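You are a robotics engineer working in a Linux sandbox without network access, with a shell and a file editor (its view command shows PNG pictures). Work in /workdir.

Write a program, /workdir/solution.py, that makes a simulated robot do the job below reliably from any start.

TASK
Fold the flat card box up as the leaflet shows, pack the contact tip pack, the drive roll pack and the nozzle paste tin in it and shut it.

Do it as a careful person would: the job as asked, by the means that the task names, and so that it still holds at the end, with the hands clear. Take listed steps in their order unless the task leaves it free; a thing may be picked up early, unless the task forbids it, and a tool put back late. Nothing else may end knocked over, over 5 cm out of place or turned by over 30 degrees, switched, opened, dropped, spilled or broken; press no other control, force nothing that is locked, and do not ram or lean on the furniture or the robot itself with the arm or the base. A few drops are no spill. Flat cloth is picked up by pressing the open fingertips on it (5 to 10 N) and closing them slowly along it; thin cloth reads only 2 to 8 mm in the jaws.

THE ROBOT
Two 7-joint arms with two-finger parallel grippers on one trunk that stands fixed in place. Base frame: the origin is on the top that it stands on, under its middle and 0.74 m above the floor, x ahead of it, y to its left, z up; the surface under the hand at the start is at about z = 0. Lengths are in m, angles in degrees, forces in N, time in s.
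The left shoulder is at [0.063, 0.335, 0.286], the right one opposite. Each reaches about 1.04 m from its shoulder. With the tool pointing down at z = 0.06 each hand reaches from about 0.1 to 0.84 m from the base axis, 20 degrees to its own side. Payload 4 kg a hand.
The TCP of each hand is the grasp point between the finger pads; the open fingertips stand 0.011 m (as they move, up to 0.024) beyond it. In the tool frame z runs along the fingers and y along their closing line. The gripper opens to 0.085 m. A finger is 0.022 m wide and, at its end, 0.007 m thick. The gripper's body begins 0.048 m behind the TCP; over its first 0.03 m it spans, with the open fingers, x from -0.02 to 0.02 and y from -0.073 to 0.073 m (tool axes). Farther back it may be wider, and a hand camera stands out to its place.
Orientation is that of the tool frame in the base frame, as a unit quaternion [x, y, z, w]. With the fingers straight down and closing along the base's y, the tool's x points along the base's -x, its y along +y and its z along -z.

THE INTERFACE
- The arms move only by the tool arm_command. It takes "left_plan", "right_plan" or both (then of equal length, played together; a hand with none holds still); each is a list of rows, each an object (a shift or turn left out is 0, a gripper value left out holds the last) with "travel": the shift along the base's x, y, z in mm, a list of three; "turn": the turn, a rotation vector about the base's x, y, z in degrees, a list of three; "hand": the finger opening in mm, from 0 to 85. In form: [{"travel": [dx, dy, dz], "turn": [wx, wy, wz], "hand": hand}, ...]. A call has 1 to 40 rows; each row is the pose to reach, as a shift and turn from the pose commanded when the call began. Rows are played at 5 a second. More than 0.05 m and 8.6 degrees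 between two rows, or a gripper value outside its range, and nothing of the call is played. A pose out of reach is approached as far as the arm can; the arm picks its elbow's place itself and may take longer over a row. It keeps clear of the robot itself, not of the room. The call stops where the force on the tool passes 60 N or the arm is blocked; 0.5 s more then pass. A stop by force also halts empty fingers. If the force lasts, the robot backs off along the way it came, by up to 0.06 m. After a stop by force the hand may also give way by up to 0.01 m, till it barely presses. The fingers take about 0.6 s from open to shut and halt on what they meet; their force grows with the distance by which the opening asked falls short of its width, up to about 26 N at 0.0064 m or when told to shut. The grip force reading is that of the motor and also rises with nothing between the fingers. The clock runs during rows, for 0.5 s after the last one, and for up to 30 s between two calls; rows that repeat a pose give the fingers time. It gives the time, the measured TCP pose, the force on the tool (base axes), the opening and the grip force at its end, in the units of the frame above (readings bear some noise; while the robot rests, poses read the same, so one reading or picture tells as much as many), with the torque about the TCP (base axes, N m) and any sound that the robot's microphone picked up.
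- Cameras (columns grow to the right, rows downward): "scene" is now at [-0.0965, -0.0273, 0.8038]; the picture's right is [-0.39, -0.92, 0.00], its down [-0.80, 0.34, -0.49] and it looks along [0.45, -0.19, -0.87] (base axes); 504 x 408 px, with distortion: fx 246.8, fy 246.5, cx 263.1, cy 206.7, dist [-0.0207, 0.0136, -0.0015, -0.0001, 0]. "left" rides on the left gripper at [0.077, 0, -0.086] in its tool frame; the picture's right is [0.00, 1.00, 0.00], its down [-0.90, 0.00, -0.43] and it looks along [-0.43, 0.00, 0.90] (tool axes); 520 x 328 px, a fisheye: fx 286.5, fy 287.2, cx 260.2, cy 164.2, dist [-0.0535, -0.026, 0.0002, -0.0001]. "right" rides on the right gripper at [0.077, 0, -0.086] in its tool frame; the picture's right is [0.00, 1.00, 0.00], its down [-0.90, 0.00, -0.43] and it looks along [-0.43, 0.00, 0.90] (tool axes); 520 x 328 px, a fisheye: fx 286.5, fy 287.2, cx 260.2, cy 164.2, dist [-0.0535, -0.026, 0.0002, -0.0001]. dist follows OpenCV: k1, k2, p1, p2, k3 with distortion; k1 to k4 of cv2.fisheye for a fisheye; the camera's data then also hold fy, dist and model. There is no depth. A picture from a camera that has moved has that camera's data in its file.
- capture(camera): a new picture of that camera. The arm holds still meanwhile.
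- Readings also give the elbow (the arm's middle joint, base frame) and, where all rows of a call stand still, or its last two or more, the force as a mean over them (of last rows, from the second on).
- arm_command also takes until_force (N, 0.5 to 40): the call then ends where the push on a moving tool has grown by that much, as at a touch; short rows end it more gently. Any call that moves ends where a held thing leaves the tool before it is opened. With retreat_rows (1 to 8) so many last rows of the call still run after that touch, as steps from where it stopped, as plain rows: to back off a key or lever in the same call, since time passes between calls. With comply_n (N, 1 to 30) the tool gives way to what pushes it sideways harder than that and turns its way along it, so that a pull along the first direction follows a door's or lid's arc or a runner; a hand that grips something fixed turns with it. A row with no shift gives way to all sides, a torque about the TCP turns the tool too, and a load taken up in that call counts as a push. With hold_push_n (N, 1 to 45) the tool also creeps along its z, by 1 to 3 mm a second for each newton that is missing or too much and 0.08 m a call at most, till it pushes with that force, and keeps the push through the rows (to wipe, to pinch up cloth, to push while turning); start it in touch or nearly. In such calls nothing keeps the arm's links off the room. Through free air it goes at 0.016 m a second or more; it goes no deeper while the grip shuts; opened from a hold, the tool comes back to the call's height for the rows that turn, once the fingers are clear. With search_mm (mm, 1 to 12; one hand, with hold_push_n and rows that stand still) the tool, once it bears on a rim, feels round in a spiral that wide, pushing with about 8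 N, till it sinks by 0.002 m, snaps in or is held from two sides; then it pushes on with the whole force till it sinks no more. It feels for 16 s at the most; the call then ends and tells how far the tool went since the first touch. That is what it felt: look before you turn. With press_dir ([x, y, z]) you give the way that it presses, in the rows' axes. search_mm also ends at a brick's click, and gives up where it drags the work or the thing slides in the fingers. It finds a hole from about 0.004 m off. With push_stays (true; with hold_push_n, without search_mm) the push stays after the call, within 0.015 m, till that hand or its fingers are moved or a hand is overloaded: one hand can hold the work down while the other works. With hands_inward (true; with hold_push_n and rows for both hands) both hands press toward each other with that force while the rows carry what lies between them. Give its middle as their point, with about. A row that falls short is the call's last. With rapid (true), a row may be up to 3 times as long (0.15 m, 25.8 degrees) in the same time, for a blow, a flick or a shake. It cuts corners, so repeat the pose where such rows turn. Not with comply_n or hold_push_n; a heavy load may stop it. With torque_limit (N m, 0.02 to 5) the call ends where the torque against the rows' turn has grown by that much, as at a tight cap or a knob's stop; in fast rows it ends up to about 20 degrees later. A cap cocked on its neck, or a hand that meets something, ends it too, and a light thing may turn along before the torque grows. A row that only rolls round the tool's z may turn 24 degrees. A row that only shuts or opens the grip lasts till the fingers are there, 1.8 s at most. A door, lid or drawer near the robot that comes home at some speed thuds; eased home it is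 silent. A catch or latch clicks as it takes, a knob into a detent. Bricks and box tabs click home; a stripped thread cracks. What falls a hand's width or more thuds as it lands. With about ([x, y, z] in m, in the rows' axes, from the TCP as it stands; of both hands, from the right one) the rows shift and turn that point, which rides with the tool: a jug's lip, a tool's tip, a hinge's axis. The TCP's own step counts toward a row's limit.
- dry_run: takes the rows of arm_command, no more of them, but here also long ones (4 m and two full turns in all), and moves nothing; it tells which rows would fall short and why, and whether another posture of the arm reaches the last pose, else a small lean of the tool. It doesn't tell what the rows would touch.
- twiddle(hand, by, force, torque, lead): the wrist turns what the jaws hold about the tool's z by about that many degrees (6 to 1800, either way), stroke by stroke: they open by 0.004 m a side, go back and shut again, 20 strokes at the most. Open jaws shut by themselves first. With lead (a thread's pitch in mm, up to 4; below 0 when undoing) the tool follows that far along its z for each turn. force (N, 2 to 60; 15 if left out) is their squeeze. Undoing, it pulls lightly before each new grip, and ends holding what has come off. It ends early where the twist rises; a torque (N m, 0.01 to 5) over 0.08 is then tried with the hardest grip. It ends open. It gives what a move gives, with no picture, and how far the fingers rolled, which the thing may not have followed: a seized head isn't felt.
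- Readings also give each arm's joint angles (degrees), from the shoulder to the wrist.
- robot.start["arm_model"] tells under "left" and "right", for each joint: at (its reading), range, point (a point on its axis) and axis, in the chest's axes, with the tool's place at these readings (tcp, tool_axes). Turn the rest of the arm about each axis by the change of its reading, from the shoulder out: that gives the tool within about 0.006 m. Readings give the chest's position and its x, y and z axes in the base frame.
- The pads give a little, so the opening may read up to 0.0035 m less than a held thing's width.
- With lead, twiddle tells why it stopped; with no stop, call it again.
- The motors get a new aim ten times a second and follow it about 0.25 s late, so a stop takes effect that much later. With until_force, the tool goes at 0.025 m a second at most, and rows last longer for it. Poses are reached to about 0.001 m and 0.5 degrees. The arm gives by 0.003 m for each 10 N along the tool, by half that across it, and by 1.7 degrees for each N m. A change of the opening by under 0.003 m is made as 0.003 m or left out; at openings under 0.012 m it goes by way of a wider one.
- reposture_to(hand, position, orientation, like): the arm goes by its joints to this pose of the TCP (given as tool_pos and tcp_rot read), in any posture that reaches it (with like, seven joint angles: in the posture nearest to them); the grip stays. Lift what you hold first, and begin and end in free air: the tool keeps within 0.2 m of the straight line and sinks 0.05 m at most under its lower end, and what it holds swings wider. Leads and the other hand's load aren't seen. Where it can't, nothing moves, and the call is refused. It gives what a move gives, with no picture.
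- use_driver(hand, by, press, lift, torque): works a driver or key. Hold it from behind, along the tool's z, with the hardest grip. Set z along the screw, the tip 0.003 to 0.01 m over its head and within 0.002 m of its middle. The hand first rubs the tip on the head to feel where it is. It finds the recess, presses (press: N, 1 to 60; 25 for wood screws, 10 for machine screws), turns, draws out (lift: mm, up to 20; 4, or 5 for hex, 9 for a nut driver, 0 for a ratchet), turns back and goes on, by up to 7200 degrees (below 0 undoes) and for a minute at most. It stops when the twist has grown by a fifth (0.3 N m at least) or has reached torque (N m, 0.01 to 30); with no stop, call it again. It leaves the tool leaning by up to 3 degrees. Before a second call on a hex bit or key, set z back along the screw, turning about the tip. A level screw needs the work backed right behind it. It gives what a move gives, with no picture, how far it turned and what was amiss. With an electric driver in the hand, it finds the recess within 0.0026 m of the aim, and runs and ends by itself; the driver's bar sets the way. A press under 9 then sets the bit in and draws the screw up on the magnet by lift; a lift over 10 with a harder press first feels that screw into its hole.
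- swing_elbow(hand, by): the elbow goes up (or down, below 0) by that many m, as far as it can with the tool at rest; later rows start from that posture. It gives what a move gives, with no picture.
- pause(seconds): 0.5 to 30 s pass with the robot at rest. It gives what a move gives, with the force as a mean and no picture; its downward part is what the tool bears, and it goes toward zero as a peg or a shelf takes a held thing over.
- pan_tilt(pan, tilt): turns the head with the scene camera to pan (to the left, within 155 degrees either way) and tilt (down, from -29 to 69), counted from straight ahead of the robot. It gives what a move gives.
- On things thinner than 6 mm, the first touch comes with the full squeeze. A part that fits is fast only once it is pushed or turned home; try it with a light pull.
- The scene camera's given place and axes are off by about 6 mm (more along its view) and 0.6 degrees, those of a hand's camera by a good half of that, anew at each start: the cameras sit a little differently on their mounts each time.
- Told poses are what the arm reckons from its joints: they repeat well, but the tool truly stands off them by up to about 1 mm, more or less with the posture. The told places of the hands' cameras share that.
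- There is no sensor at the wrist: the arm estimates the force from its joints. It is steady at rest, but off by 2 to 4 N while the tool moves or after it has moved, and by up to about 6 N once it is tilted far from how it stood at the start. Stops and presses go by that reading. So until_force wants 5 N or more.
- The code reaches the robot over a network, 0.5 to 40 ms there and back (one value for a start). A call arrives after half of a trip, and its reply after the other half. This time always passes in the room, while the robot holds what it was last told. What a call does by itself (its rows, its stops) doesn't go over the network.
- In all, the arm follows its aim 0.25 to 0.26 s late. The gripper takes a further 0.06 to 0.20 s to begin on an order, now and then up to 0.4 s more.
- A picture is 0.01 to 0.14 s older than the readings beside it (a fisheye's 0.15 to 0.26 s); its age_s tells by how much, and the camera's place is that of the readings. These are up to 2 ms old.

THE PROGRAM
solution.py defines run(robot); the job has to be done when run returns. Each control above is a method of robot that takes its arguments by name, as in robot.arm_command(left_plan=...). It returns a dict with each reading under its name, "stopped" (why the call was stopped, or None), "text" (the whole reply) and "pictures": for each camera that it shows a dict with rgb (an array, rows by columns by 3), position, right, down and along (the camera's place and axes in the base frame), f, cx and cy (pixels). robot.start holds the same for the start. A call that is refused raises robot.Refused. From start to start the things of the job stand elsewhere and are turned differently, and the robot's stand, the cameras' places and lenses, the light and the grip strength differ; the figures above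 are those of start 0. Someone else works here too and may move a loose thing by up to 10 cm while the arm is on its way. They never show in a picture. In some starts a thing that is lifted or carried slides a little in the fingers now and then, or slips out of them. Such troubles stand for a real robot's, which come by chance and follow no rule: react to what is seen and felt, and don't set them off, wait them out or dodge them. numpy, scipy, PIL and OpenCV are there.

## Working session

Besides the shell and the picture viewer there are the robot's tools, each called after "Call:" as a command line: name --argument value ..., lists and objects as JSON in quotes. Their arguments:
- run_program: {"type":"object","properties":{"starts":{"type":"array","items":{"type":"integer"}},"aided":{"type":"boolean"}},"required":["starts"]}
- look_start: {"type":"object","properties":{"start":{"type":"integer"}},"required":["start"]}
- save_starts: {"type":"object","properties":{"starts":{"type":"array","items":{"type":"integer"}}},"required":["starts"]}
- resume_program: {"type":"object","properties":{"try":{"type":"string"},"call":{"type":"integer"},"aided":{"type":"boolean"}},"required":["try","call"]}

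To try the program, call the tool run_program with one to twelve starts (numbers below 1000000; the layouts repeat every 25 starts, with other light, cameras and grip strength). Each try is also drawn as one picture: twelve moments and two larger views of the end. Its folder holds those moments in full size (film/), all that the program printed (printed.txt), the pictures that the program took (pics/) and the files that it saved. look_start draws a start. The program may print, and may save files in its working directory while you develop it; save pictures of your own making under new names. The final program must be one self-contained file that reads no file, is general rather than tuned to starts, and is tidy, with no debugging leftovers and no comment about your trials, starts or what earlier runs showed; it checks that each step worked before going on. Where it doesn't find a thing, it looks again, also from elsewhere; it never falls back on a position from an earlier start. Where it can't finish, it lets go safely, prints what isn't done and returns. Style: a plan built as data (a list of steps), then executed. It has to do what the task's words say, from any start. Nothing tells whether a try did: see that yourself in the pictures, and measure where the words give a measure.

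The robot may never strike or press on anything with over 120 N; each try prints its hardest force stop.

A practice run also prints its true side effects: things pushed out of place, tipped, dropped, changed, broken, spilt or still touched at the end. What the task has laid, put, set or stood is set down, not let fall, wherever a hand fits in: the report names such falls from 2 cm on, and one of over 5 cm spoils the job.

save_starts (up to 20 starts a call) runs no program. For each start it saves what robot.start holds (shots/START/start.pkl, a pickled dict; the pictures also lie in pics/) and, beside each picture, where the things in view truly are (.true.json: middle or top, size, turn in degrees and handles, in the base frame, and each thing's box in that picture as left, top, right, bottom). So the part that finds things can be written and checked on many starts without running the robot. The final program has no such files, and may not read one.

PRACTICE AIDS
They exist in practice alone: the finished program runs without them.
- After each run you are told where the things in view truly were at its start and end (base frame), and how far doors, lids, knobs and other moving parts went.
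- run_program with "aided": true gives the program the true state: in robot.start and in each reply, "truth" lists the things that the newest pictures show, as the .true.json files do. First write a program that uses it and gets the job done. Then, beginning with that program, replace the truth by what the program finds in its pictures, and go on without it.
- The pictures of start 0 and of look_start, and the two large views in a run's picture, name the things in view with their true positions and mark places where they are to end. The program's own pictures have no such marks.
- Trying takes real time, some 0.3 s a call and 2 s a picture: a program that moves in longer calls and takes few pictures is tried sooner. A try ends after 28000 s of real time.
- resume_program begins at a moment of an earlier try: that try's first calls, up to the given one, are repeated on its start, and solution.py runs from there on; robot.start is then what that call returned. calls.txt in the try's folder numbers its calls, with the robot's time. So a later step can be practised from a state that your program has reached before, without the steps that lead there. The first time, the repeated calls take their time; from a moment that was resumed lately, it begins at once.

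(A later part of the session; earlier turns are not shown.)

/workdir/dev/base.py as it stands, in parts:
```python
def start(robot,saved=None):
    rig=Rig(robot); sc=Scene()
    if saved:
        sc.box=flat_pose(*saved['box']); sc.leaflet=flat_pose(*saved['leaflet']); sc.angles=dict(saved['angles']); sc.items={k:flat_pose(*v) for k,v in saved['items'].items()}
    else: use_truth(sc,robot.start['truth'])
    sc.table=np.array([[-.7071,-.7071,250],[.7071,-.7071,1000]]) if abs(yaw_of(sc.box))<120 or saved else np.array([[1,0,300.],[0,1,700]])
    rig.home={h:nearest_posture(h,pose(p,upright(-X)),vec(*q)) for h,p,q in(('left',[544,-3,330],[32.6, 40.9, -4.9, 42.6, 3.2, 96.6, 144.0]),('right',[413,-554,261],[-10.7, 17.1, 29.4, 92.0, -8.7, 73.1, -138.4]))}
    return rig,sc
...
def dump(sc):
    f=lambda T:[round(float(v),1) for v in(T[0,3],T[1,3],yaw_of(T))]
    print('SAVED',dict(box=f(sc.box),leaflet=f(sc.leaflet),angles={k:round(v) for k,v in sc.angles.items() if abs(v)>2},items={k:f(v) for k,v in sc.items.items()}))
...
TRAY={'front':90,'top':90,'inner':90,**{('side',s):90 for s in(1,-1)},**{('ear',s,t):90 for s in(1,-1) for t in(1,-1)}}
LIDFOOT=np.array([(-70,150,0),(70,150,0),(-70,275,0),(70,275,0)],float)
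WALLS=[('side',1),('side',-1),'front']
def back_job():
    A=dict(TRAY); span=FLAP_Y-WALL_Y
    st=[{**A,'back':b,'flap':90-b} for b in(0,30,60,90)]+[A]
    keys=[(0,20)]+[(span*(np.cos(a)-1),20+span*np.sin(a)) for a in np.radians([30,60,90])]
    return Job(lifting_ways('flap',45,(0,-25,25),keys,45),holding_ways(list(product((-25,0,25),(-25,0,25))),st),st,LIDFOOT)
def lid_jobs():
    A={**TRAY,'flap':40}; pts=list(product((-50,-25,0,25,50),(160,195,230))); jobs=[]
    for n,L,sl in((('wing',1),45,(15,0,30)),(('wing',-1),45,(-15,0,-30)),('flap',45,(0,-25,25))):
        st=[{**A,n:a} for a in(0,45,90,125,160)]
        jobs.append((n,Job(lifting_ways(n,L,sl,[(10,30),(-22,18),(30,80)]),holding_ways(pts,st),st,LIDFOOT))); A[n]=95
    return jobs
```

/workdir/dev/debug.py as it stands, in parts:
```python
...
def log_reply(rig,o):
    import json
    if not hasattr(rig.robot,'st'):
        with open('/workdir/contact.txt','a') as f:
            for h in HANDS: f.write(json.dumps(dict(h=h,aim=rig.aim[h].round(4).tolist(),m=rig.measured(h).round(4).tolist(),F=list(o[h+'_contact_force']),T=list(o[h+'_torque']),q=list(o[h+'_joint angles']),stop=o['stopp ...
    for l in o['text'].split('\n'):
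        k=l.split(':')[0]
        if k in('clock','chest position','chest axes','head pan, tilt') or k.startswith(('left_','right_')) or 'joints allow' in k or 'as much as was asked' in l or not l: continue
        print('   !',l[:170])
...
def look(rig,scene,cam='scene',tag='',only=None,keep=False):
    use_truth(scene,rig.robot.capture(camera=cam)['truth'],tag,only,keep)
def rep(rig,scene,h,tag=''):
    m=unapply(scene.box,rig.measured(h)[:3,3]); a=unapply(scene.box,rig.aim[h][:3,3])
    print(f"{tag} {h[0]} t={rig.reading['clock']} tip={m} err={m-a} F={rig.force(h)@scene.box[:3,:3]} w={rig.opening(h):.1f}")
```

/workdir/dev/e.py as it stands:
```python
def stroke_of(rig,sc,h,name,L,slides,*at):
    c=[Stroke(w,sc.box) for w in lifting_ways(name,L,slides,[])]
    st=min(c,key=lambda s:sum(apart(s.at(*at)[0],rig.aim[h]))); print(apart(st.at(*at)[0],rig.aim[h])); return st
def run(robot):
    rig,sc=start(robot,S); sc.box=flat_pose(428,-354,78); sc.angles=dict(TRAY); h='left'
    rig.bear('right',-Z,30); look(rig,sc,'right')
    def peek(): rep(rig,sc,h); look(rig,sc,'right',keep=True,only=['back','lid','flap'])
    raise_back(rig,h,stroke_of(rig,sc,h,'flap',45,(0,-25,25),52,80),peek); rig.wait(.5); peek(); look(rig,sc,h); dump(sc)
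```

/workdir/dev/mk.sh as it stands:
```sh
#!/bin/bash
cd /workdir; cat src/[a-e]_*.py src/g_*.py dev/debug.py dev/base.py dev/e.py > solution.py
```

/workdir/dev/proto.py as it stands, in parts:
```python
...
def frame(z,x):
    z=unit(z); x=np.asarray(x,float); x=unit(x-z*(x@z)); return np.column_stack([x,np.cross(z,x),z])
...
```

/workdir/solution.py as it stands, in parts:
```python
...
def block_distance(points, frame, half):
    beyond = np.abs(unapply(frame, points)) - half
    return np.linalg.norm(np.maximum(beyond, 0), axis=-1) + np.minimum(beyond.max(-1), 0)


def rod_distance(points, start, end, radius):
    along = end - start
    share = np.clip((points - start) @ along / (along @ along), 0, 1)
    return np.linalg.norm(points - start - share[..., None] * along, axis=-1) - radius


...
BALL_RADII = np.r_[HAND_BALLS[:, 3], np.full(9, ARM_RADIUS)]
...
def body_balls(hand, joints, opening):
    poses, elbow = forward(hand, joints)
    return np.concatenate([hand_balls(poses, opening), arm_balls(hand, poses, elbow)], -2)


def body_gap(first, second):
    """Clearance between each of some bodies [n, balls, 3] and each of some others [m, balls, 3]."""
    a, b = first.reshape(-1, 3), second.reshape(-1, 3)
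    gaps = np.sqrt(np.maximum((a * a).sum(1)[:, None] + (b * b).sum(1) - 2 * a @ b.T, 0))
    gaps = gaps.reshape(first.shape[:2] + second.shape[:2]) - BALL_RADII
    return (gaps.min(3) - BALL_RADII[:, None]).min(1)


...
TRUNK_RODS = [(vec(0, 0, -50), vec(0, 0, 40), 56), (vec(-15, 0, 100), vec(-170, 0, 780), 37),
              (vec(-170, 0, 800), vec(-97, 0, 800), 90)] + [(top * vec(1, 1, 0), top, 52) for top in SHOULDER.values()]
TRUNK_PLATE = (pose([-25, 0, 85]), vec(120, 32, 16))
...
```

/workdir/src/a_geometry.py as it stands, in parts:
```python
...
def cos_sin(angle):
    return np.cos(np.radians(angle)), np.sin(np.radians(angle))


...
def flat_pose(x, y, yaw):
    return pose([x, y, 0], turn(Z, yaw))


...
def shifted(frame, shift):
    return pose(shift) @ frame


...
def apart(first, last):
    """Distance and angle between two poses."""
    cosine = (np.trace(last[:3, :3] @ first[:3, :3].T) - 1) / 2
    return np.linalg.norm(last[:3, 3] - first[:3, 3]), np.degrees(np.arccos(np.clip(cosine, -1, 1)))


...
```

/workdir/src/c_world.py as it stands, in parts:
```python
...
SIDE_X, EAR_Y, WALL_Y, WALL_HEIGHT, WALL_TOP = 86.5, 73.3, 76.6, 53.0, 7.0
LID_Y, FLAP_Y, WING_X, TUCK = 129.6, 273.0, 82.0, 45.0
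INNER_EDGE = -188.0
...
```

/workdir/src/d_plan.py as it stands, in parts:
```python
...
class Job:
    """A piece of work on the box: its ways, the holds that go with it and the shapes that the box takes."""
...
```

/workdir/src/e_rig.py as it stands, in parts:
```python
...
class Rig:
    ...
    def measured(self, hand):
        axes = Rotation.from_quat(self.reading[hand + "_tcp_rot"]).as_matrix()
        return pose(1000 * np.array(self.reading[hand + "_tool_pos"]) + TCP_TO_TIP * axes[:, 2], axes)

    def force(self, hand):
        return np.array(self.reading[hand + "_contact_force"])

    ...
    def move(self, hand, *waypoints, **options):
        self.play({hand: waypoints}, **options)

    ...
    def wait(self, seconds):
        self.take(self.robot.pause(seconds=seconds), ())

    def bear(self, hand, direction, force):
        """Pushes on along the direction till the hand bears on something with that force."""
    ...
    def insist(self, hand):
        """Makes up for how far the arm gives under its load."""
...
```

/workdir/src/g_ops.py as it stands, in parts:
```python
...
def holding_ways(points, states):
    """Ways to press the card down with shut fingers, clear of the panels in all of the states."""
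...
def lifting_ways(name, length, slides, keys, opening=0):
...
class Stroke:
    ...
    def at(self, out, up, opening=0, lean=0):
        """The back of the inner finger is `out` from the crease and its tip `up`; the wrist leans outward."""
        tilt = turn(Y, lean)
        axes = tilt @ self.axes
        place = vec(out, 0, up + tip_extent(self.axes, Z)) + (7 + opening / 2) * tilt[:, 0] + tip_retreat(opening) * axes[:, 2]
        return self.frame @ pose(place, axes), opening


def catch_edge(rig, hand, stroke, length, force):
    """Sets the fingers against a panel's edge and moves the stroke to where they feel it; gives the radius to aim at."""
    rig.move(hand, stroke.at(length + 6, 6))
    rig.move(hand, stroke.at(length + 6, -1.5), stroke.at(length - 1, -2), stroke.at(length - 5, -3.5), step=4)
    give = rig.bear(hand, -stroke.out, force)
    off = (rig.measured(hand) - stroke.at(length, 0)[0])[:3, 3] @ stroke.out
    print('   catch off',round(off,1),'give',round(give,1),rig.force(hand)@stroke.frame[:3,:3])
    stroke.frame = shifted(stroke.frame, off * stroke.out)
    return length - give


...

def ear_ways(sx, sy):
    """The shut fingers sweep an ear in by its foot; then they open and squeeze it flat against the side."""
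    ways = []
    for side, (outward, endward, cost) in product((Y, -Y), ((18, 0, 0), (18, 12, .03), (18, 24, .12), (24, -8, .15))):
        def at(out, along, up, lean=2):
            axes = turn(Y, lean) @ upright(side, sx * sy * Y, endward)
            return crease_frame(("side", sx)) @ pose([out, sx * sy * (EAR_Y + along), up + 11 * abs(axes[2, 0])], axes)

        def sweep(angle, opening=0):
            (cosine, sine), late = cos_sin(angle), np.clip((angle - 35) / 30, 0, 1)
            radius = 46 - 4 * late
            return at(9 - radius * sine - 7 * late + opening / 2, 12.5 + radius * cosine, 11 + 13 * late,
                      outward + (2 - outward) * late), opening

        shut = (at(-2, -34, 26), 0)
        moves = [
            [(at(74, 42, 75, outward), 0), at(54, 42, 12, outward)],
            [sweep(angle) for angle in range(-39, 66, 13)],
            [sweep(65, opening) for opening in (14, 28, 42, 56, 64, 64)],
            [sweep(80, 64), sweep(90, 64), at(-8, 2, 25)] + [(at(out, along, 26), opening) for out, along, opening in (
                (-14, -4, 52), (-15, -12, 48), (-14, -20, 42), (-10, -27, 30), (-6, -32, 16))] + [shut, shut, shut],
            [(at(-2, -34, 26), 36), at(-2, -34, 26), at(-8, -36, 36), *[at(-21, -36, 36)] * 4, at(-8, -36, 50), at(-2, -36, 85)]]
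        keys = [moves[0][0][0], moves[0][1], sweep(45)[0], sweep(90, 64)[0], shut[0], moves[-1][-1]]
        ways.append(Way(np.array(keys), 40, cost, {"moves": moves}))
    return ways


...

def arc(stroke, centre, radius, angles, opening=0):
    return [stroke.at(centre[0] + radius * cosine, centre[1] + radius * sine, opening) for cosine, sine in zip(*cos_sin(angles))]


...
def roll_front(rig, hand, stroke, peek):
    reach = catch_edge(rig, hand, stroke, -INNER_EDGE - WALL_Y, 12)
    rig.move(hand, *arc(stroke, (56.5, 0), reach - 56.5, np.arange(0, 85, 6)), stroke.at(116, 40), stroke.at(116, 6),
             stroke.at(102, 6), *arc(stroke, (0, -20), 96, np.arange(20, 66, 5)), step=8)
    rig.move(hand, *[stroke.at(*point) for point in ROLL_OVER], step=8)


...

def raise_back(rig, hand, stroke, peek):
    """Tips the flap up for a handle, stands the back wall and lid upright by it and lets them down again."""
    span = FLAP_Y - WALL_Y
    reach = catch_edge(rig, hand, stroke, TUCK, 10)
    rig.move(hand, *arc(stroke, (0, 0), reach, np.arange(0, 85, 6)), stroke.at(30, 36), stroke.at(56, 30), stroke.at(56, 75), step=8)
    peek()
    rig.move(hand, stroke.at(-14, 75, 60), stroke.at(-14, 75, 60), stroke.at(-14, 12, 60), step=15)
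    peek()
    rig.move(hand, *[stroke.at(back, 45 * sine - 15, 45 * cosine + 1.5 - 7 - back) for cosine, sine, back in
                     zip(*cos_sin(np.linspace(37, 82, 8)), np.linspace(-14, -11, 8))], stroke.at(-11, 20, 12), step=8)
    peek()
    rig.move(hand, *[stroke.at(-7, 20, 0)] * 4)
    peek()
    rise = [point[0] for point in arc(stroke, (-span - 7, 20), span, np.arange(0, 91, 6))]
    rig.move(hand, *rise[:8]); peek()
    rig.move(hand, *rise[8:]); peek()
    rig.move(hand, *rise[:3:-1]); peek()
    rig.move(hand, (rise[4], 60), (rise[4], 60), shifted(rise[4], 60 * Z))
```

```bash
cd /workdir; sed -i "s/if not hasattr(rig.robot,'st'):/if type(rig.robot).__name__!='Mock':/; s#/workdir/contact.txt#contact.txt#" dev/debug.py
python3 - <<'E'
s=open('src/g_ops.py').read()
a=s.index('def catch_edge'); b=s.index('def ear_ways')
s=s[:a]+'''def lift_edge(rig, hand, stroke, edge, length, angle):
    """Sets the fingers against an edge that is so far out; gives the arc that lifts it by friction about its panel's crease."""
    rig.move(hand, stroke.at(edge + 6, 6))
    rig.move(hand, stroke.at(edge + 6, -1.5), stroke.at(edge - 1, -2), stroke.at(edge - 4, -3.5), step=4)
    give = rig.bear(hand, -stroke.out, 10)
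    off = (rig.measured(hand) - stroke.at(edge, 0)[0])[:3, 3] @ stroke.out
    print('   catch off',round(off,1),'give',round(give,1),rig.force(hand)@stroke.frame[:3,:3])
    stroke.frame = shifted(stroke.frame, off * stroke.out)
    angles = np.arange(0, angle + 1, 5)
    return arc(stroke, (edge - length, 0), length - np.interp(angles, (5, 35), (give, 2.5)), angles)


def fold_over(rig, hand, stroke, length, angle, dwell, radius=36):
    def on_face(a):
        cosine, sine = cos_sin(a)
        return stroke.at(radius * cosine - 0.8 * sine, 1.5 + radius * sine + 0.8 * cosine)

    rig.move(hand, *lift_edge(rig, hand, stroke, length, length, 65), *map(on_face, np.linspace(85, angle, 8)), step=8)
    rig.insist(hand)
    rig.wait(dwell)
    print('   overfold',rig.force(hand),(rig.measured(hand)-on_face(angle)[0])[:3,3]@stroke.frame[:3,:3])
    rig.move(hand, *map(on_face, np.linspace(angle, 80, 5)[1:]), stroke.at(22, 32), stroke.at(22, 80))


'''+s[b:]
s=s.replace('''    return [stroke.at(centre[0] + radius * cosine, centre[1] + radius * sine, opening) for cosine, sine in zip(*cos_sin(angles))]''',
'''    cosine, sine = cos_sin(angles)
    return [stroke.at(out, up, opening) for out, up in zip(centre[0] + radius * cosine, centre[1] + radius * sine)]''')
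s=s.replace('''    reach = catch_edge(rig, hand, stroke, -INNER_EDGE - WALL_Y, 12)
    rig.move(hand, *arc(stroke, (56.5, 0), reach - 56.5, np.arange(0, 85, 6)), stroke.at(116, 40)''','''    rig.move(hand, *lift_edge(rig, hand, stroke, -INNER_EDGE - WALL_Y, 55, 75), stroke.at(116, 40)''')
s=s.replace('''    reach = catch_edge(rig, hand, stroke, TUCK, 10)
    rig.move(hand, *arc(stroke, (0, 0), reach, np.arange(0, 85, 6)), stroke.at(30, 36), stroke.at(56, 30), stroke.at(56, 75), step=8)
''','''    up = lift_edge(rig, hand, stroke, TUCK, TUCK, 65)
    for part in (up[:3], up[3:6], up[6:10], up[10:], [stroke.at(0, 34)]):
        rig.move(hand, *part, step=8); peek()
    rig.move(hand, stroke.at(30, 30), stroke.at(56, 26), stroke.at(56, 75), step=8)
''')
open('src/g_ops.py','w').write(s)
E
dev/mk.sh
```

```text
(no output)
```

Call:
resume_program --try "runs/041_start12" --call 171 --aided true

```text
start 12: the program ran to its end; ended at 357 s after 34 calls; force stops 0; side effects: spares box is still touched; picture: runs/043_start12/film.png
truly, at the start (base frame, m): flat card box middle [0.281, -0.35, 0.002], turned 39.0 degrees; contact tip pack middle [0.43, -0.714, 0.009], turned -146.0 degrees; flat card box inside top [0.28, -0.348, 0.003], turned 39.0 degrees; drive roll pack middle [0.392, -0.583, 0.009], turned -179.0 degrees; nozzle paste tin middle [0.612, -0.626, 0.01], turned -98.0 degrees; leaflet middle [0.491, -0.063, 0.133], turned -47.0 degrees; flat card box inner wall middle [0.383, -0.476, 0.002], turned to -0.0 degrees (shut 90.0, open 0.0); flat card box wall top middle [0.365, -0.453, 0.002], turned to -0.0 degrees (shut 90.0, open 0.0); flat card box front wall middle [0.346, -0.43, 0.002], turned to -0.0 degrees (shut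 90.0, open 0.0); flat card box right front ear middle [0.434, -0.358, 0.002], turned to -0.0 degrees (shut 90.0, open 0.0); flat card box left front ear middle [0.258, -0.5, 0.002], turned to -0.0 degrees (shut 90.0, open 0.0); flat card box right side middle [0.369, -0.278, 0.002], turned to -0.0 degrees (shut 90.0, open 0.0); flat card box left side middle [0.193, -0.421, 0.002], turned to -0.0 degrees (shut 90.0, open 0.0); flat card box right back ear middle [0.305, -0.199, 0.002], turned to 0.0 degrees (shut 90.0, open 0.0)
truly, at the end (base frame, m): flat card box middle [0.439, -0.357, 0.002], turned 78.0 degrees; contact tip pack middle [0.43, -0.714, 0.009], turned -146.0 degrees; flat card box inside top [0.438, -0.356, 0.003], turned 78.0 degrees; drive roll pack middle [0.392, -0.583, 0.009], turned -179.0 degrees; nozzle paste tin middle [0.612, -0.626, 0.01], turned -98.0 degrees; flat card box inner wall middle [0.507, -0.372, 0.03], turned to 98.7 degrees (shut 90.0, open 0.0); flat card box front wall middle [0.514, -0.373, 0.028], turned to 89.6 degrees (shut 90.0, open 0.0); flat card box wall top middle [0.511, -0.373, 0.055], turned to 80.4 degrees (shut 90.0, open 0.0); flat card box left side middle [0.421, -0.441, 0.028], turned to 90.2 degrees (shut 90.0, open 0.0); flat card box left back ear middle [0.357, -0.397, 0.028], turned to 92.1 degrees (shut 90.0, open 0.0); flat card box right side middle [0.458, -0.272, 0.028], turned to 90.2 degrees (shut 90.0, open 0.0); flat card box right back ear middle [0.382, -0.286, 0.028], turned to 93.3 degrees (shut 90.0, open 0.0); flat card box back wall middle [0.338, -0.335, 0.002], turned to 0.1 degrees (shut 90.0, open 0.0); flat card box lid flap middle [0.152, -0.294, 0.008], turned to 16.5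 degrees (shut 90.0, open 0.0); flat card box lid middle [0.243, -0.314, 0.002], turned to -0.1 degrees (shut 90.0, open 0.0); flat card box right lid wing middle [0.261, -0.213, 0.002], turned to 0.0 degrees (shut 90.0, open 0.0)
truly, parts that move: flat card box inner wall turns from 90 (shut) to 0 (open) degrees: -0 at the start, -0 to 98.8 on the way, 98.7 at the end; flat card box wall top turns from 90 (shut) to 0 (open) degrees: -0 at the start, -0 to 80.4 on the way, 80.4 at the end; flat card box front wall turns from 90 (shut) to 0 (open) degrees: -0 at the start, -0 to 89.6 on the way, 89.6 at the end; flat card box right front ear turns from 90 (shut) to 0 (open) degrees: -0 at the start, -0 to -0 on the way, -0 at the end; flat card box left front ear turns from 90 (shut) to 0 (open) degrees: -0 at the start, -0 to 89.6 on the way, 89.6 at the end; flat card box right side turns from 90 (shut) to 0 (open) degrees: -0 at the start, -0 to 90.2 on the way, 90.2 at the end; flat card box left side turns from 90 (shut) to 0 (open) degrees: -0 at the start, -0 to 90.2 on the way, 90.2 at the end; flat card box right back ear turns from 90 (shut) to 0 (open) degrees: 0 at the start, 0 to 93.4 on the way, 93.3 at the end
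  look  Lbear=92 Lfear=90 Lside=90 Rbear=93 Rside=90 front=90 inner=99 top=80
(np.float64(4.437296088075393), np.float64(0.223015060774053))
   catch off -2.6 give 7.9 [ 8.4 -1.8  7. ]
 l t=331.6 tip=[ 25.8 320.1   9. ] err=[ 0.8  5.3 -2.1] F=[ 2.6  6.8 -1.9] w=0.0
  look  MOVED [ 0.6 -2.9] 0 tilt 0
 l t=332.7 tip=[ 25.9 319.3  20.2] err=[ 0.9  5.  -1.5] F=[ 2.4  6.5 -1.8] w=0.0
  look  MOVED [ 0.6 -2.9] 0 tilt 0 lid=3
 l t=334.1 tip=[ 26.5 316.   32.8] err=[ 1.5  8.5 -1.7] F=[2.  8.2 0.3] w=0.0
  look  MOVED [ 0.1 -5.1] 0 tilt 0 back=2 flap=3 lid=6
 l t=335.5 tip=[ 25.9 308.   41.5] err=[ 0.9 12.6 -1.5] F=[ 3.  14.6  0.7] w=0.0
  look  MOVED [-0.1 -9.2] 0 tilt 0 flap=11 lid=9
 l t=336.7 tip=[ 25.4 276.   38.7] err=[ 0.4 -1.4  0.2] F=[ 2.3 -0.6 -0.8] w=0.0
  look  MOVED [ -0.6 -11.4] 0 tilt 0 flap=16
 l t=340.3 tip=[ 25.1 333.   79.8] err=[ 0.1 -0.4  0.3] F=[ 0.8 -1.2 -0.8] w=0.0
  look  MOVED [ -0.6 -11.4] 0 tilt 0 flap=16
 l t=342.7 tip=[ 23.1 292.8  12. ] err=[ 0.2 -0.6  0.1] F=[ 0.8 -1.  -1.8] w=60.5
  look  MOVED [ -0.6 -11.4] 0 tilt 0 flap=16
 l t=345.5 tip=[ 25.2 272.1  25. ] err=[ 0.1 -0.3  0.2] F=[ 1.1  0.1 -1.5] w=11.5
  look  MOVED [ -0.6 -11.4] 0 tilt 0 flap=16
 l t=346.9 tip=[ 25.1 269.9  25. ] err=[ 0.1 -0.5  0.5] F=[ 0.1 -0.9 -2.2] w=0.0
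  look  MOVED [ -0.6 -11.4] 0 tilt 0 flap=16
 l t=349.2 tip=[ 25.9 219.3 156.5] err=[ 0.9 -0.6  0.6] F=[ 0.9 -0.  -1.5] w=0.0
  look  MOVED [ -0.6 -11.4] 0 tilt 0 flap=16
 l t=351.4 tip=[ 25.9  73.9 220.1] err=[ 0.9 -0.1 -0.8] F=[ 0.6 -0.5 -0.8] w=0.0
  look  MOVED [ -0.6 -11.4] 0 tilt 0
 l t=354.4 tip=[ 25.8 253.4 104.6] err=[ 0.8 -0.   0.2] F=[ 0.3 -0.1 -1.4] w=0.0
  look  MOVED [ -0.9 -10.4] 0 tilt 0 flap=16
 l t=357.4 tip=[ 25.2 252.8 164.2] err=[ 0.2 -0.7 -0.2] F=[ 1.  -0.3 -1.5] w=59.6
  look  MOVED [ -0.9 -10.4] 0 tilt 0 flap=16
  look  Lbear=92 Lside=90 MOVED [ -0.9 -10.4] 0 tilt 0 Rbear=93 Rside=90 flap=16 front=90 inner=99 top=80
SAVED {'box': [439.0, -357.0, 78.0], 'leaflet': [491.0, -63.0, -47.0], 'angles': {'front': 90, 'top': 80, 'inner': 99, ('side', 1): 90, ('side', -1): 90, ('ear', 1, 1): 93, ('ear', 1, -1): 90, ('ear', -1, 1): 92, ('ear', -1, -1): 90, 'flap': 16}, 'items': {'contact tip pack': [430.0, -714.0, -146.0], 'drive roll pack': [392.0, -583.0, -179.0], 'nozzle paste tin': [612.0, -626.0, -98.0]}}
```

```bash
cd /workdir; python3 - <<'E'
s=open('src/g_ops.py').read()
s=s.replace('''def lift_edge(''','''class PadStroke(Stroke):
    """The same for the pad of the outer finger; the hand leans so that the inner finger clears flat card."""

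    def at(self, out, up, opening=70, lean=5):
        cosine, sine = cos_sin(lean)
        return super().at(out - (7 + opening) * cosine, up + (14 + opening) * sine, opening, lean)


def lift_edge(''')
s=s.replace("def arc(stroke, centre, radius, angles, opening=0):","def arc(stroke, centre, radius, angles):").replace("stroke.at(out, up, opening) for out, up in zip(centre","stroke.at(out, up) for out, up in zip(centre")
s=s.replace("angles = np.arange(0, angle + 1, 5)","angles = np.linspace(0, angle, int(np.radians(angle) * length / 5) + 2)").replace("np.interp(angles, (5, 35), (give, 2.5))","np.interp(angles, (5, 35), (give, 2.5))")
i=s.index('def raise_back')
s=s[:i]+'''def lid_point(back, lid, radius):
    """Where a point of the lid is, out from the back wall's crease and up, for the angles of the two creases."""
    return WALL_HEIGHT * np.array(cos_sin(back)) + radius * np.array(cos_sin(back + lid))


def raise_back(rig, hand, stroke, peek):
    """Lifts the lid by its edge, takes hold of it, stands it upright with the back wall and lets it lean back."""
    length = FLAP_Y + TUCK - LID_Y
    up = lift_edge(rig, hand, stroke, WALL_HEIGHT + length, length, 40)
    for part in (up[:4], up[4:12], up[12:]):
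        rig.move(hand, *part, step=12); peek()
    rig.move(hand, *[stroke.at(*lid_point(back, 42, length - 3), *hand_shape) for back, *hand_shape in
                     np.linspace((2, 70, 5), (46, 16, 0), 12)], step=20)
    peek()
    grip = lid_point(46, 42, length - 27)
    rig.move(hand, stroke.at(*grip, 16, 0), *[stroke.at(grip[0] - 1.5, grip[1], 0, 0)] * 3, step=12)
    peek()
    rise = [stroke.at(*lid_point(back, 90 - back, length - 27), 0, 0)[0] for back in np.linspace(48, 90, 8)]
    rig.move(hand, *rise, rise[-1]); peek()
    down = [stroke.at(*lid_point(back, 0, length - 27), 0, 0)[0] for back in np.linspace(85, 60, 6)]
    rig.move(hand, *down); peek()
    rig.move(hand, (down[-1], 60), (down[-1], 60), shifted(down[-1], 50 * Z + 30 * stroke.out))
'''
open('src/g_ops.py','w').write(s)
s=open('dev/base.py').read()
a=s.index('def back_job'); b=s.index('def lid_jobs')
s=s[:a]+'''def back_job():
    A=dict(TRAY)
    st=[{**A,'back':b,'lid':l} for b,l in((0,0),(0,40),(46,42),(90,0),(60,0))]
    keys=[tuple(lid_point(b,l,180)-(35*(b<40),0)) for b,l in((0,0),(0,40),(46,42),(90,0),(50,0))]
    return Job(lifting_ways('back',200,(0,-25,25),keys,70),holding_ways(list(product((-25,0,25),(-25,0,25))),st),st,LIDFOOT)
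'''+s[b:]
open('dev/base.py','w').write(s)
E
cat > dev/e.py <<'E'
def run(robot):
    rig,sc=start(robot,S); sc.box=flat_pose(428,-354,78); sc.angles=dict(TRAY); h='left'
    rig.bear('right',-Z,30); look(rig,sc,'right')
    c=[PadStroke(w,sc.box) for w in lifting_ways('back',200,(0,-25,25),[])]
    st=min(c,key=lambda s:sum(apart(s.at(255,80,0,0)[0],rig.aim[h])))
    rig.move(h,st.at(255,60),st.at(255,60))
    def peek(): rep(rig,sc,h); look(rig,sc,'right',keep=True,only=['back','lid','flap'])
    raise_back(rig,h,st,peek); rig.wait(.5); peek(); look(rig,sc,h); dump(sc)
E
dev/mk.sh
```

```text
(no output)
```

Call:
resume_program --try "runs/041_start12" --call 171 --aided true

```text
start 12: the program ran to its end; ended at 351 s after 25 calls; force stops 0; side effects: spares box is still touched; picture: runs/044_start12/film.png
truly, at the start (base frame, m): flat card box middle [0.281, -0.35, 0.002], turned 39.0 degrees; contact tip pack middle [0.43, -0.714, 0.009], turned -146.0 degrees; flat card box inside top [0.28, -0.348, 0.003], turned 39.0 degrees; drive roll pack middle [0.392, -0.583, 0.009], turned -179.0 degrees; nozzle paste tin middle [0.612, -0.626, 0.01], turned -98.0 degrees; leaflet middle [0.491, -0.063, 0.133], turned -47.0 degrees; flat card box inner wall middle [0.383, -0.476, 0.002], turned to -0.0 degrees (shut 90.0, open 0.0); flat card box wall top middle [0.365, -0.453, 0.002], turned to -0.0 degrees (shut 90.0, open 0.0); flat card box front wall middle [0.346, -0.43, 0.002], turned to -0.0 degrees (shut 90.0, open 0.0); flat card box right front ear middle [0.434, -0.358, 0.002], turned to -0.0 degrees (shut 90.0, open 0.0); flat card box left front ear middle [0.258, -0.5, 0.002], turned to -0.0 degrees (shut 90.0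, open 0.0); flat card box right side middle [0.369, -0.278, 0.002], turned to -0.0 degrees (shut 90.0, open 0.0); flat card box left side middle [0.193, -0.421, 0.002], turned to -0.0 degrees (shut 90.0, open 0.0); flat card box right back ear middle [0.305, -0.199, 0.002], turned to 0.0 degrees (shut 90.0, open 0.0)
truly, at the end (base frame, m): flat card box middle [0.434, -0.355, 0.002], turned 78.0 degrees; contact tip pack middle [0.43, -0.714, 0.009], turned -146.0 degrees; flat card box inside top [0.432, -0.355, 0.003], turned 78.0 degrees; drive roll pack middle [0.392, -0.583, 0.009], turned -179.0 degrees; nozzle paste tin middle [0.612, -0.626, 0.01], turned -98.0 degrees; flat card box inner wall middle [0.502, -0.369, 0.03], turned to 98.8 degrees (shut 90.0, open 0.0); flat card box front wall middle [0.509, -0.371, 0.028], turned to 89.6 degrees (shut 90.0, open 0.0); flat card box wall top middle [0.505, -0.37, 0.055], turned to 80.4 degrees (shut 90.0, open 0.0); flat card box left side middle [0.416, -0.44, 0.028], turned to 90.2 degrees (shut 90.0, open 0.0); flat card box left back ear middle [0.351, -0.396, 0.028], turned to 92.1 degrees (shut 90.0, open 0.0); flat card box right side middle [0.451, -0.27, 0.028], turned to 90.2 degrees (shut 90.0, open 0.0); flat card box right back ear middle [0.375, -0.284, 0.028], turned to 93.3 degrees (shut 90.0, open 0.0); flat card box back wall middle [0.333, -0.334, 0.002], turned to 0.0 degrees (shut 90.0, open 0.0); flat card box lid middle [0.238, -0.314, 0.014], turned to 10.3 degrees (shut 90.0, open 0.0); flat card box lid flap middle [0.148, -0.295, 0.032], turned to 0.9 degrees (shut 90.0, open 0.0); flat card box left lid wing middle [0.214, -0.413, 0.015], turned to 0.1 degrees (shut 90.0,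 open 0.0)
truly, parts that move: flat card box inner wall turns from 90 (shut) to 0 (open) degrees: -0 at the start, -0 to 98.8 on the way, 98.8 at the end; flat card box wall top turns from 90 (shut) to 0 (open) degrees: -0 at the start, -0 to 80.4 on the way, 80.4 at the end; flat card box front wall turns from 90 (shut) to 0 (open) degrees: -0 at the start, -0 to 89.6 on the way, 89.6 at the end; flat card box right front ear turns from 90 (shut) to 0 (open) degrees: -0 at the start, -0 to -0 on the way, -0 at the end; flat card box left front ear turns from 90 (shut) to 0 (open) degrees: -0 at the start, -0 to 89.6 on the way, 89.6 at the end; flat card box right side turns from 90 (shut) to 0 (open) degrees: -0 at the start, -0 to 90.2 on the way, 90.2 at the end; flat card box left side turns from 90 (shut) to 0 (open) degrees: -0 at the start, -0 to 90.2 on the way, 90.2 at the end; flat card box right back ear turns from 90 (shut) to 0 (open) degrees: 0 at the start, 0 to 93.4 on the way, 93.3 at the end
  look  Lbear=92 Lfear=90 Lside=90 Rbear=93 Rside=90 front=90 inner=99 top=80
   catch off -3.0 give 7.7 [8.7 0.1 3.2]
 l t=332.6 tip=[ 23.3 277.2  12.7] err=[ 1.4  5.9 -2.5] F=[ 2.3  8.  -1.9] w=71.2
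  look  MOVED [-0.1 -4.1] 0 tilt 0 lid=2
 l t=334.8 tip=[ 23.2 271.1  51. ] err=[ 1.3  4.6 -1.4] F=[ 1.4  4.5 -0.5] w=71.2
  look  MOVED [-0.1 -4.1] 0 tilt 0 flap=2 lid=8
 l t=338.6 tip=[ 22.7 236.5 121. ] err=[0.8 2.9 0.3] F=[2.2 3.3 0. ] w=71.2
  look  MOVED [-0.1 -4.1] 0 tilt 0 flap=5 lid=32
 l t=341.6 tip=[ 25.1 108.8 227.8] err=[-0.  -0.2 -0.3] F=[ 1.   0.7 -1.1] w=15.5
  look  MOVED [ 0.1 -5.1] 0 tilt 0 lid=10
 l t=343.1 tip=[ 25.3 114.5 203.9] err=[ 0.3 -0.1 -0. ] F=[ 0.3 -0.4 -1.1] w=0.0
  look  MOVED [ 0.1 -5.1] 0 tilt 0 lid=10
 l t=345.5 tip=[ 25.7  73.5 218.7] err=[ 0.7 -0.2 -0.2] F=[ 1.4  0.6 -1.6] w=0.0
  look  MOVED [ 0.1 -5.1] 0 tilt 0 lid=10
 l t=347.3 tip=[ 24.6 180.5 191.1] err=[-0.4 -0.4  1. ] F=[ 1.1 -0.7 -1.7] w=0.0
  look  MOVED [ 0.1 -5.1] 0 tilt 0 lid=10
 l t=351.1 tip=[ 24.3 209.7 239.5] err=[-0.7 -1.1 -0.6] F=[ 0.2 -0.9 -1. ] w=60.5
  look  MOVED [ 0.1 -5.1] 0 tilt 0 lid=10
  look  Lbear=92 Lside=90 MOVED [ 0.1 -5.1] 0 tilt 0 Rbear=93 Rside=90 front=90 inner=99 lid=10 top=80
SAVED {'box': [434.0, -355.0, 78.0], 'leaflet': [491.0, -63.0, -47.0], 'angles': {'front': 90, 'top': 80, 'inner': 99, ('side', 1): 90, ('side', -1): 90, ('ear', 1, 1): 93, ('ear', 1, -1): 90, ('ear', -1, 1): 92, ('ear', -1, -1): 90, 'lid': 10}, 'items': {'contact tip pack': [430.0, -714.0, -146.0], 'drive roll pack': [392.0, -583.0, -179.0], 'nozzle paste tin': [612.0, -626.0, -98.0]}}
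```

```bash
cd /workdir; ls runs/044_start12; tail -1 runs/044_start12/calls.txt; python3 - <<'E'
s=open('src/g_ops.py').read()
a=s.index("    up = lift_edge(rig, hand, stroke, WALL_HEIGHT + length"); b=s.index("    rise = [stroke.at(*lid_point(back, 90")
s=s[:a]+'''    rig.move(hand, stroke.at(WALL_HEIGHT + length + 10, 70), stroke.at(WALL_HEIGHT + length + 10, 5), step=20); peek()
    path = [(0, 6, 70, 5), (0, 20, 70, 5), (4, 36, 70, 5), (20, 42, 50, 3), (46, 42, 16, 0)]
    for first, last in zip(path, path[1:]):
        rig.move(hand, *[stroke.at(*lid_point(back, lid, length - 4) - (0, 14), *hand_shape)
                         for back, lid, *hand_shape in np.linspace(first, last, 6)], step=12); peek()
    grip = lid_point(46, 42, length - 27)
    rig.move(hand, stroke.at(*grip, 16, 0), *[stroke.at(grip[0] - 1.5, grip[1], 0, 0)] * 3, step=12)
    peek()
'''+s[b:]
open('src/g_ops.py','w').write(s)
E
cat > dev/e.py <<'E'
def run(robot):
    rig,sc=start(robot,S); sc.box=flat_pose(434,-355,78); sc.angles=dict(TRAY); h='left'
    look(rig,sc,'right')
    c=[PadStroke(w,sc.box) for w in lifting_ways('back',200,(25,),[])]
    st=min(c,key=lambda s:apart(s.at(255,80,0,0)[0],rig.aim[h])[1])
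    def peek(): rep(rig,sc,h); look(rig,sc,h,keep=True,only=['back','lid','flap'])
    raise_back(rig,h,st,peek); rig.wait(.5); peek(); look(rig,sc,h); dump(sc)
E
dev/mk.sh; python3 dev/fitk.py runs/04[34]_start12/contact.txt
```

```text
calls.txt
contact.txt
film
film.png
pics
printed.txt
solution.py
196 351.2 s capture
11 K [1.000e+06 1.212e+03 4.560e+02 9.500e+02 4.760e+02 6.030e+02 1.000e+06] rms [0.55 0.71 1.19] raw [6.75 1.89 2.34]
two groups [935.39140603 619.11064355] [0.68 0.75 1.32]
```

Call:
resume_program --try "runs/044_start12" --call 196 --aided true

```text
start 12: the program crashed; ended at 354 s after 2 calls; force stops 0; side effects: spares box is still touched; picture: runs/045_start12/film.png
truly, at the start (base frame, m): flat card box middle [0.281, -0.35, 0.002], turned 39.0 degrees; contact tip pack middle [0.43, -0.714, 0.009], turned -146.0 degrees; flat card box inside top [0.28, -0.348, 0.003], turned 39.0 degrees; drive roll pack middle [0.392, -0.583, 0.009], turned -179.0 degrees; nozzle paste tin middle [0.612, -0.626, 0.01], turned -98.0 degrees; leaflet middle [0.491, -0.063, 0.133], turned -47.0 degrees; flat card box inner wall middle [0.383, -0.476, 0.002], turned to -0.0 degrees (shut 90.0, open 0.0); flat card box wall top middle [0.365, -0.453, 0.002], turned to -0.0 degrees (shut 90.0, open 0.0); flat card box front wall middle [0.346, -0.43, 0.002], turned to -0.0 degrees (shut 90.0, open 0.0); flat card box right front ear middle [0.434, -0.358, 0.002], turned to -0.0 degrees (shut 90.0, open 0.0); flat card box left front ear middle [0.258, -0.5, 0.002], turned to -0.0 degrees (shut 90.0, open 0.0); flat card box right side middle [0.369, -0.278, 0.002], turned to -0.0 degrees (shut 90.0, open 0.0); flat card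 box left side middle [0.193, -0.421, 0.002], turned to -0.0 degrees (shut 90.0, open 0.0); flat card box right back ear middle [0.305, -0.199, 0.002], turned to 0.0 degrees (shut 90.0, open 0.0)
truly, at the end (base frame, m): flat card box middle [0.434, -0.355, 0.002], turned 78.0 degrees; contact tip pack middle [0.43, -0.714, 0.009], turned -146.0 degrees; flat card box inside top [0.432, -0.355, 0.003], turned 78.0 degrees; drive roll pack middle [0.392, -0.583, 0.009], turned -179.0 degrees; nozzle paste tin middle [0.612, -0.626, 0.01], turned -98.0 degrees; flat card box inner wall middle [0.502, -0.369, 0.03], turned to 98.7 degrees (shut 90.0, open 0.0); flat card box front wall middle [0.509, -0.371, 0.028], turned to 89.6 degrees (shut 90.0, open 0.0); flat card box wall top middle [0.505, -0.37, 0.055], turned to 80.4 degrees (shut 90.0, open 0.0); flat card box left side middle [0.416, -0.44, 0.028], turned to 90.2 degrees (shut 90.0, open 0.0); flat card box lid flap middle [0.148, -0.295, 0.032], turned to 0.9 degrees (shut 90.0, open 0.0); flat card box left back ear middle [0.351, -0.396, 0.028], turned to 92.1 degrees (shut 90.0, open 0.0); flat card box right side middle [0.451, -0.27, 0.028], turned to 90.2 degrees (shut 90.0, open 0.0); flat card box right back ear middle [0.375, -0.284, 0.028], turned to 93.3 degrees (shut 90.0, open 0.0); flat card box back wall middle [0.333, -0.334, 0.002], turned to 0.0 degrees (shut 90.0, open 0.0); flat card box lid middle [0.238, -0.314, 0.014], turned to 10.3 degrees (shut 90.0, open 0.0); flat card box left lid wing middle [0.214, -0.413, 0.015], turned to 0.1 degrees (shut 90.0, open 0.0)
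truly, parts that move: flat card box inner wall turns from 90 (shut) to 0 (open) degrees: -0 at the start, -0 to 98.8 on the way, 98.7 at the end; flat card box wall top turns from 90 (shut) to 0 (open) degrees: -0 at the start, -0 to 80.4 on the way, 80.4 at the end; flat card box front wall turns from 90 (shut) to 0 (open) degrees: -0 at the start, -0 to 89.6 on the way, 89.6 at the end; flat card box right front ear turns from 90 (shut) to 0 (open) degrees: -0 at the start, -0 to -0 on the way, -0 at the end; flat card box left front ear turns from 90 (shut) to 0 (open) degrees: -0 at the start, -0 to 89.6 on the way, 89.6 at the end; flat card box right side turns from 90 (shut) to 0 (open) degrees: -0 at the start, -0 to 90.2 on the way, 90.2 at the end; flat card box left side turns from 90 (shut) to 0 (open) degrees: -0 at the start, -0 to 90.2 on the way, 90.2 at the end; flat card box right back ear turns from 90 (shut) to 0 (open) degrees: 0 at the start, 0 to 93.4 on the way, 93.3 at the end
  look  Lbear=92 Lside=90 Rbear=93 Rside=90 front=90 inner=99 lid=10 top=80
   ! left hand out of reach, approached as far as the arm can: row 9 (row 9: the arm would meet the robot's body; short by 0.021 m and 0.0 degrees)
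Traceback (most recent call last):
  File "solution.py", line 975, in run
    raise_back(rig,h,st,peek); rig.wait(.5); peek(); look(rig,sc,h); dump(sc)
    ~~~~~~~~~~^^^^^^^^^^^^^^^
  File "solution.py", line 824, in raise_back
    rig.move(hand, stroke.at(WALL_HEIGHT + length + 10, 70), stroke.at(WALL_HEIGHT + length + 10, 5), step=20); peek()
    ~~~~~~~~^^^^^^^^^^^^^^^^^^^^^^^^^^^^^^^^^^^^^^^^^^^^^^^^^^^^^^^^^^^^^^^^^^^^^^^^^^^^^^^^^^^^^^^^^^^^^^^^^^
  File "solution.py", line 602, in move
    self.play({hand: waypoints}, **options)
    ~~~~~~~~~^^^^^^^^^^^^^^^^^^^^^^^^^^^^^^
  File "solution.py", line 593, in play
    self.take(reply, plans, "until_force" in options or (let_go and not carrying))
    ~~~~~~~~~^^^^^^^^^^^^^^^^^^^^^^^^^^^^^^^^^^^^^^^^^^^^^^^^^^^^^^^^^^^^^^^^^^^^^
  File "solution.py", line 562, in take
    raise Trouble(f"the arm stopped: {reply['stopped'] or 'out of reach'}")
<run_path>.Trouble: the arm stopped: out of reach
```

```bash
cd /workdir; cat > dev/g.py <<'E'
import runpy,numpy as np,json,sys
G=runpy.run_path('/workdir/solution.py'); globals().update({k:v for k,v in G.items() if not k.startswith('__')})
E
python3 - <<'E'
exec(open('dev/g.py').read())
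for run in('044','045'):
  L=[json.loads(l) for l in open(f'runs/{run}_start12/contact.txt')]
  qr=np.array([d for d in L if d['h']=='right'][-1]['q'])
  for d in [d for d in L if d['h']=='left'][(2 if run=='044' else 0):][:3]:
    q=np.array(d['q']); B=body_balls('left',q,70)
    g=[(rod_distance(B,*r)-BALL_RADII) for r in TRUNK_RODS]+[block_distance(B,*TRUNK_PLATE)-BALL_RADII]
    print(run,q,np.array(d['m'])[:3,3],[(int(x.argmin()),int(x.min())) for x in g],body_gap(B[None],body_balls('right',qr,0)[None]))
E
```

```text
044 [  76.8   46.6   -2.3  101.1  -24.4    9.1 -131.6] [ 152.  -272.5    7.1] [(14, 141), (22, 148), (24, 181), (28, 36), (0, 27), (14, 98)] [[119.6]]
044 [  75.    47.7   -3.6  100.3  -24.3    9.2 -130.4] [ 158.1 -274.6   -0. ] [(14, 144), (14, 156), (24, 192), (28, 36), (0, 29), (14, 101)] [[120.1]]
044 [  74.8   47.8   -3.7  100.   -24.3    9.4 -130.2] [ 158.8 -274.8   -0.1] [(14, 146), (14, 158), (24, 193), (28, 36), (0, 29), (14, 102)] [[119.1]]
045 [  80.9   40.3    5.    88.5  -20.2   29.2 -139. ] [ 159.6 -313.8  106.5] [(13, 221), (23, 145), (24, 144), (28, 36), (2, 3), (13, 176)] [[46.4]]
```

```bash
cd /workdir; sed -i "s/200,(25,),/200,(-25,),/" dev/e.py; dev/mk.sh
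```

```text
(no output)
```

Call:
resume_program --try "runs/044_start12" --call 196 --aided true

```text
start 12: the program ran to its end; ended at 375 s after 21 calls; force stops 0; side effects: spares box is still touched; picture: runs/046_start12/film.png
truly, at the start (base frame, m): flat card box middle [0.281, -0.35, 0.002], turned 39.0 degrees; contact tip pack middle [0.43, -0.714, 0.009], turned -146.0 degrees; flat card box inside top [0.28, -0.348, 0.003], turned 39.0 degrees; drive roll pack middle [0.392, -0.583, 0.009], turned -179.0 degrees; nozzle paste tin middle [0.612, -0.626, 0.01], turned -98.0 degrees; leaflet middle [0.491, -0.063, 0.133], turned -47.0 degrees; flat card box inner wall middle [0.383, -0.476, 0.002], turned to -0.0 degrees (shut 90.0, open 0.0); flat card box wall top middle [0.365, -0.453, 0.002], turned to -0.0 degrees (shut 90.0, open 0.0); flat card box front wall middle [0.346, -0.43, 0.002], turned to -0.0 degrees (shut 90.0, open 0.0); flat card box right front ear middle [0.434, -0.358, 0.002], turned to -0.0 degrees (shut 90.0, open 0.0); flat card box left front ear middle [0.258, -0.5, 0.002], turned to -0.0 degrees (shut 90.0, open 0.0); flat card box right side middle [0.369, -0.278, 0.002], turned to -0.0 degrees (shut 90.0, open 0.0); flat card box left side middle [0.193, -0.421, 0.002], turned to -0.0 degrees (shut 90.0, open 0.0); flat card box right back ear middle [0.305, -0.199, 0.002], turned to 0.0 degrees (shut 90.0, open 0.0)
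truly, at the end (base frame, m): flat card box middle [0.434, -0.355, 0.002], turned 78.0 degrees; contact tip pack middle [0.43, -0.714, 0.009], turned -146.0 degrees; flat card box inside top [0.432, -0.355, 0.003], turned 78.0 degrees; drive roll pack middle [0.392, -0.583, 0.009], turned -179.0 degrees; nozzle paste tin middle [0.612, -0.626, 0.01], turned -98.0 degrees; flat card box inner wall middle [0.502, -0.369, 0.03], turned to 98.7 degrees (shut 90.0, open 0.0); flat card box front wall middle [0.509, -0.371, 0.028], turned to 89.6 degrees (shut 90.0, open 0.0); flat card box wall top middle [0.506, -0.37, 0.055], turned to 80.4 degrees (shut 90.0, open 0.0); flat card box left side middle [0.416, -0.44, 0.028], turned to 90.2 degrees (shut 90.0, open 0.0); flat card box left back ear middle [0.351, -0.396, 0.028], turned to 92.1 degrees (shut 90.0, open 0.0); flat card box right side middle [0.452, -0.27, 0.028], turned to 90.2 degrees (shut 90.0, open 0.0); flat card box right back ear middle [0.376, -0.284, 0.028], turned to 93.3 degrees (shut 90.0, open 0.0); flat card box back wall middle [0.333, -0.334, 0.002], turned to 0.0 degrees (shut 90.0, open 0.0); flat card box lid flap middle [0.154, -0.296, 0.054], turned to 1.1 degrees (shut 90.0, open 0.0); flat card box lid middle [0.24, -0.314, 0.024], turned to 18.4 degrees (shut 90.0, open 0.0); flat card box left lid wing middle [0.216, -0.414, 0.025], turned to 0.1 degrees (shut 90.0, open 0.0)
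truly, parts that move: flat card box inner wall turns from 90 (shut) to 0 (open) degrees: -0 at the start, -0 to 98.8 on the way, 98.7 at the end; flat card box wall top turns from 90 (shut) to 0 (open) degrees: -0 at the start, -0 to 80.4 on the way, 80.4 at the end; flat card box front wall turns from 90 (shut) to 0 (open) degrees: -0 at the start, -0 to 89.6 on the way, 89.6 at the end; flat card box right front ear turns from 90 (shut) to 0 (open) degrees: -0 at the start, -0 to -0 on the way, -0 at the end; flat card box left front ear turns from 90 (shut) to 0 (open) degrees: -0 at the start, -0 to 89.6 on the way, 89.6 at the end; flat card box right side turns from 90 (shut) to 0 (open) degrees: -0 at the start, -0 to 90.2 on the way, 90.2 at the end; flat card box left side turns from 90 (shut) to 0 (open) degrees: -0 at the start, -0 to 90.2 on the way, 90.2 at the end; flat card box right back ear turns from 90 (shut) to 0 (open) degrees: 0 at the start, 0 to 93.3 on the way, 93.3 at the end
  look  Lbear=92 Lside=90 Rbear=93 Rside=90 front=90 inner=99 lid=10 top=80
 l t=355.4 tip=[ 22.2 293.3   7.5] err=[0.3 0.7 1.4] F=[-0.3 -1.1 -0.7] w=70.3
  look  lid=5
 l t=357.4 tip=[ 22.3 271.5  51.1] err=[0.5 4.1 0.9] F=[ 2.5  4.4 -0.2] w=71.2
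  look  lid=19
 l t=360.1 tip=[ 21.7 238.  111.3] err=[-0.2  2.8  2. ] F=[1.7 3.1 1. ] w=70.8
  look  flap=2 lid=39
 l t=362.9 tip=[ 24.4 187.9 171.4] err=[0.7 0.1 1.1] F=[-0.6  0.2 -1.8] w=50.8
  look  back=14 flap=3 lid=48
 l t=365.7 tip=[ 26.1 112.6 213.6] err=[1.  0.7 0.4] F=[ 0.2 -0.2 -1.1] w=15.5
  look  lid=18
 l t=367.1 tip=[ 25.9 117.8 204.8] err=[0.9 0.2 0.9] F=[ 1.1 -0.3 -1.6] w=0.0
  look  lid=18
 l t=369.5 tip=[ 25.9  77.4 220.3] err=[0.9 0.8 1.4] F=[ 1.   0.6 -0.5] w=0.0
  look  lid=18
 l t=372.0 tip=[ 25.5 184.1 191.2] err=[0.5 0.3 1. ] F=[ 0.6 -0.6 -1.1] w=0.0
  look  lid=18
 l t=375.1 tip=[ 25.5 213.5 240.9] err=[ 0.5 -0.3  0.7] F=[ 0.5 -0.4 -0.3] w=59.6
  look  lid=18
  look  Lbear=92 Lside=90 Rbear=93 Rside=90 front=90 inner=99 lid=18 top=80
SAVED {'box': [434.0, -355.0, 78.0], 'leaflet': [491.0, -63.0, -47.0], 'angles': {'front': 90, 'top': 80, 'inner': 99, ('side', 1): 90, ('side', -1): 90, ('ear', 1, 1): 93, ('ear', 1, -1): 90, ('ear', -1, 1): 92, ('ear', -1, -1): 90, 'lid': 18}, 'items': {'contact tip pack': [430.0, -714.0, -146.0], 'drive roll pack': [392.0, -583.0, -179.0], 'nozzle paste tin': [612.0, -626.0, -98.0]}}
```

```bash
cd /workdir; tail -1 runs/046_start12/calls.txt; python3 - <<'E'
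s=open('src/g_ops.py').read()
a=s.index("    rig.move(hand, stroke.at(WALL_HEIGHT + length + 10, 70)"); b=s.index("    down = [stroke.at(*lid_point(back, 0")
s=s[:a]+'''    rig.move(hand, stroke.at(WALL_HEIGHT + length + 8, 90, 70, 8), stroke.at(WALL_HEIGHT + length + 8, 12, 70, 8), step=20); peek()
    path = [(0, 10, 70, 8), (0, 38, 70, 8), (6, 52, 40, 8), (12, 56, 16, 8)]
    for first, last in zip(path, path[1:]):
        rig.move(hand, *[stroke.at(*lid_point(back, lid, length - 4) - (0, 22), *hand_shape)
                         for back, lid, *hand_shape in np.linspace(first, last, 6)], step=12); peek()
    grip = lid_point(12, 56, length - 4) - (8, 22)
    rig.move(hand, *[stroke.at(*grip, 0, 8)] * 4, step=12)
    peek()
    rise = [stroke.at(*lid_point(back, lid, length - 22), 0, lean)[0] for back, lid, lean in np.linspace((14, 56, 8), (90, 0, 0), 10)]
    rig.move(hand, *rise[:5]); peek()
    rig.move(hand, *rise[5:], rise[-1]); peek()
'''+s[b:]
s=s.replace("lid_point(back, 0, length - 27), 0, 0)[0] for back in np.linspace(85, 60, 6)","lid_point(back, 0, length - 22), 0, 0)[0] for back in np.linspace(85, 65, 5)")
open('src/g_ops.py','w').write(s)
E
dev/mk.sh
```

```text
217 375.1 s capture
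```

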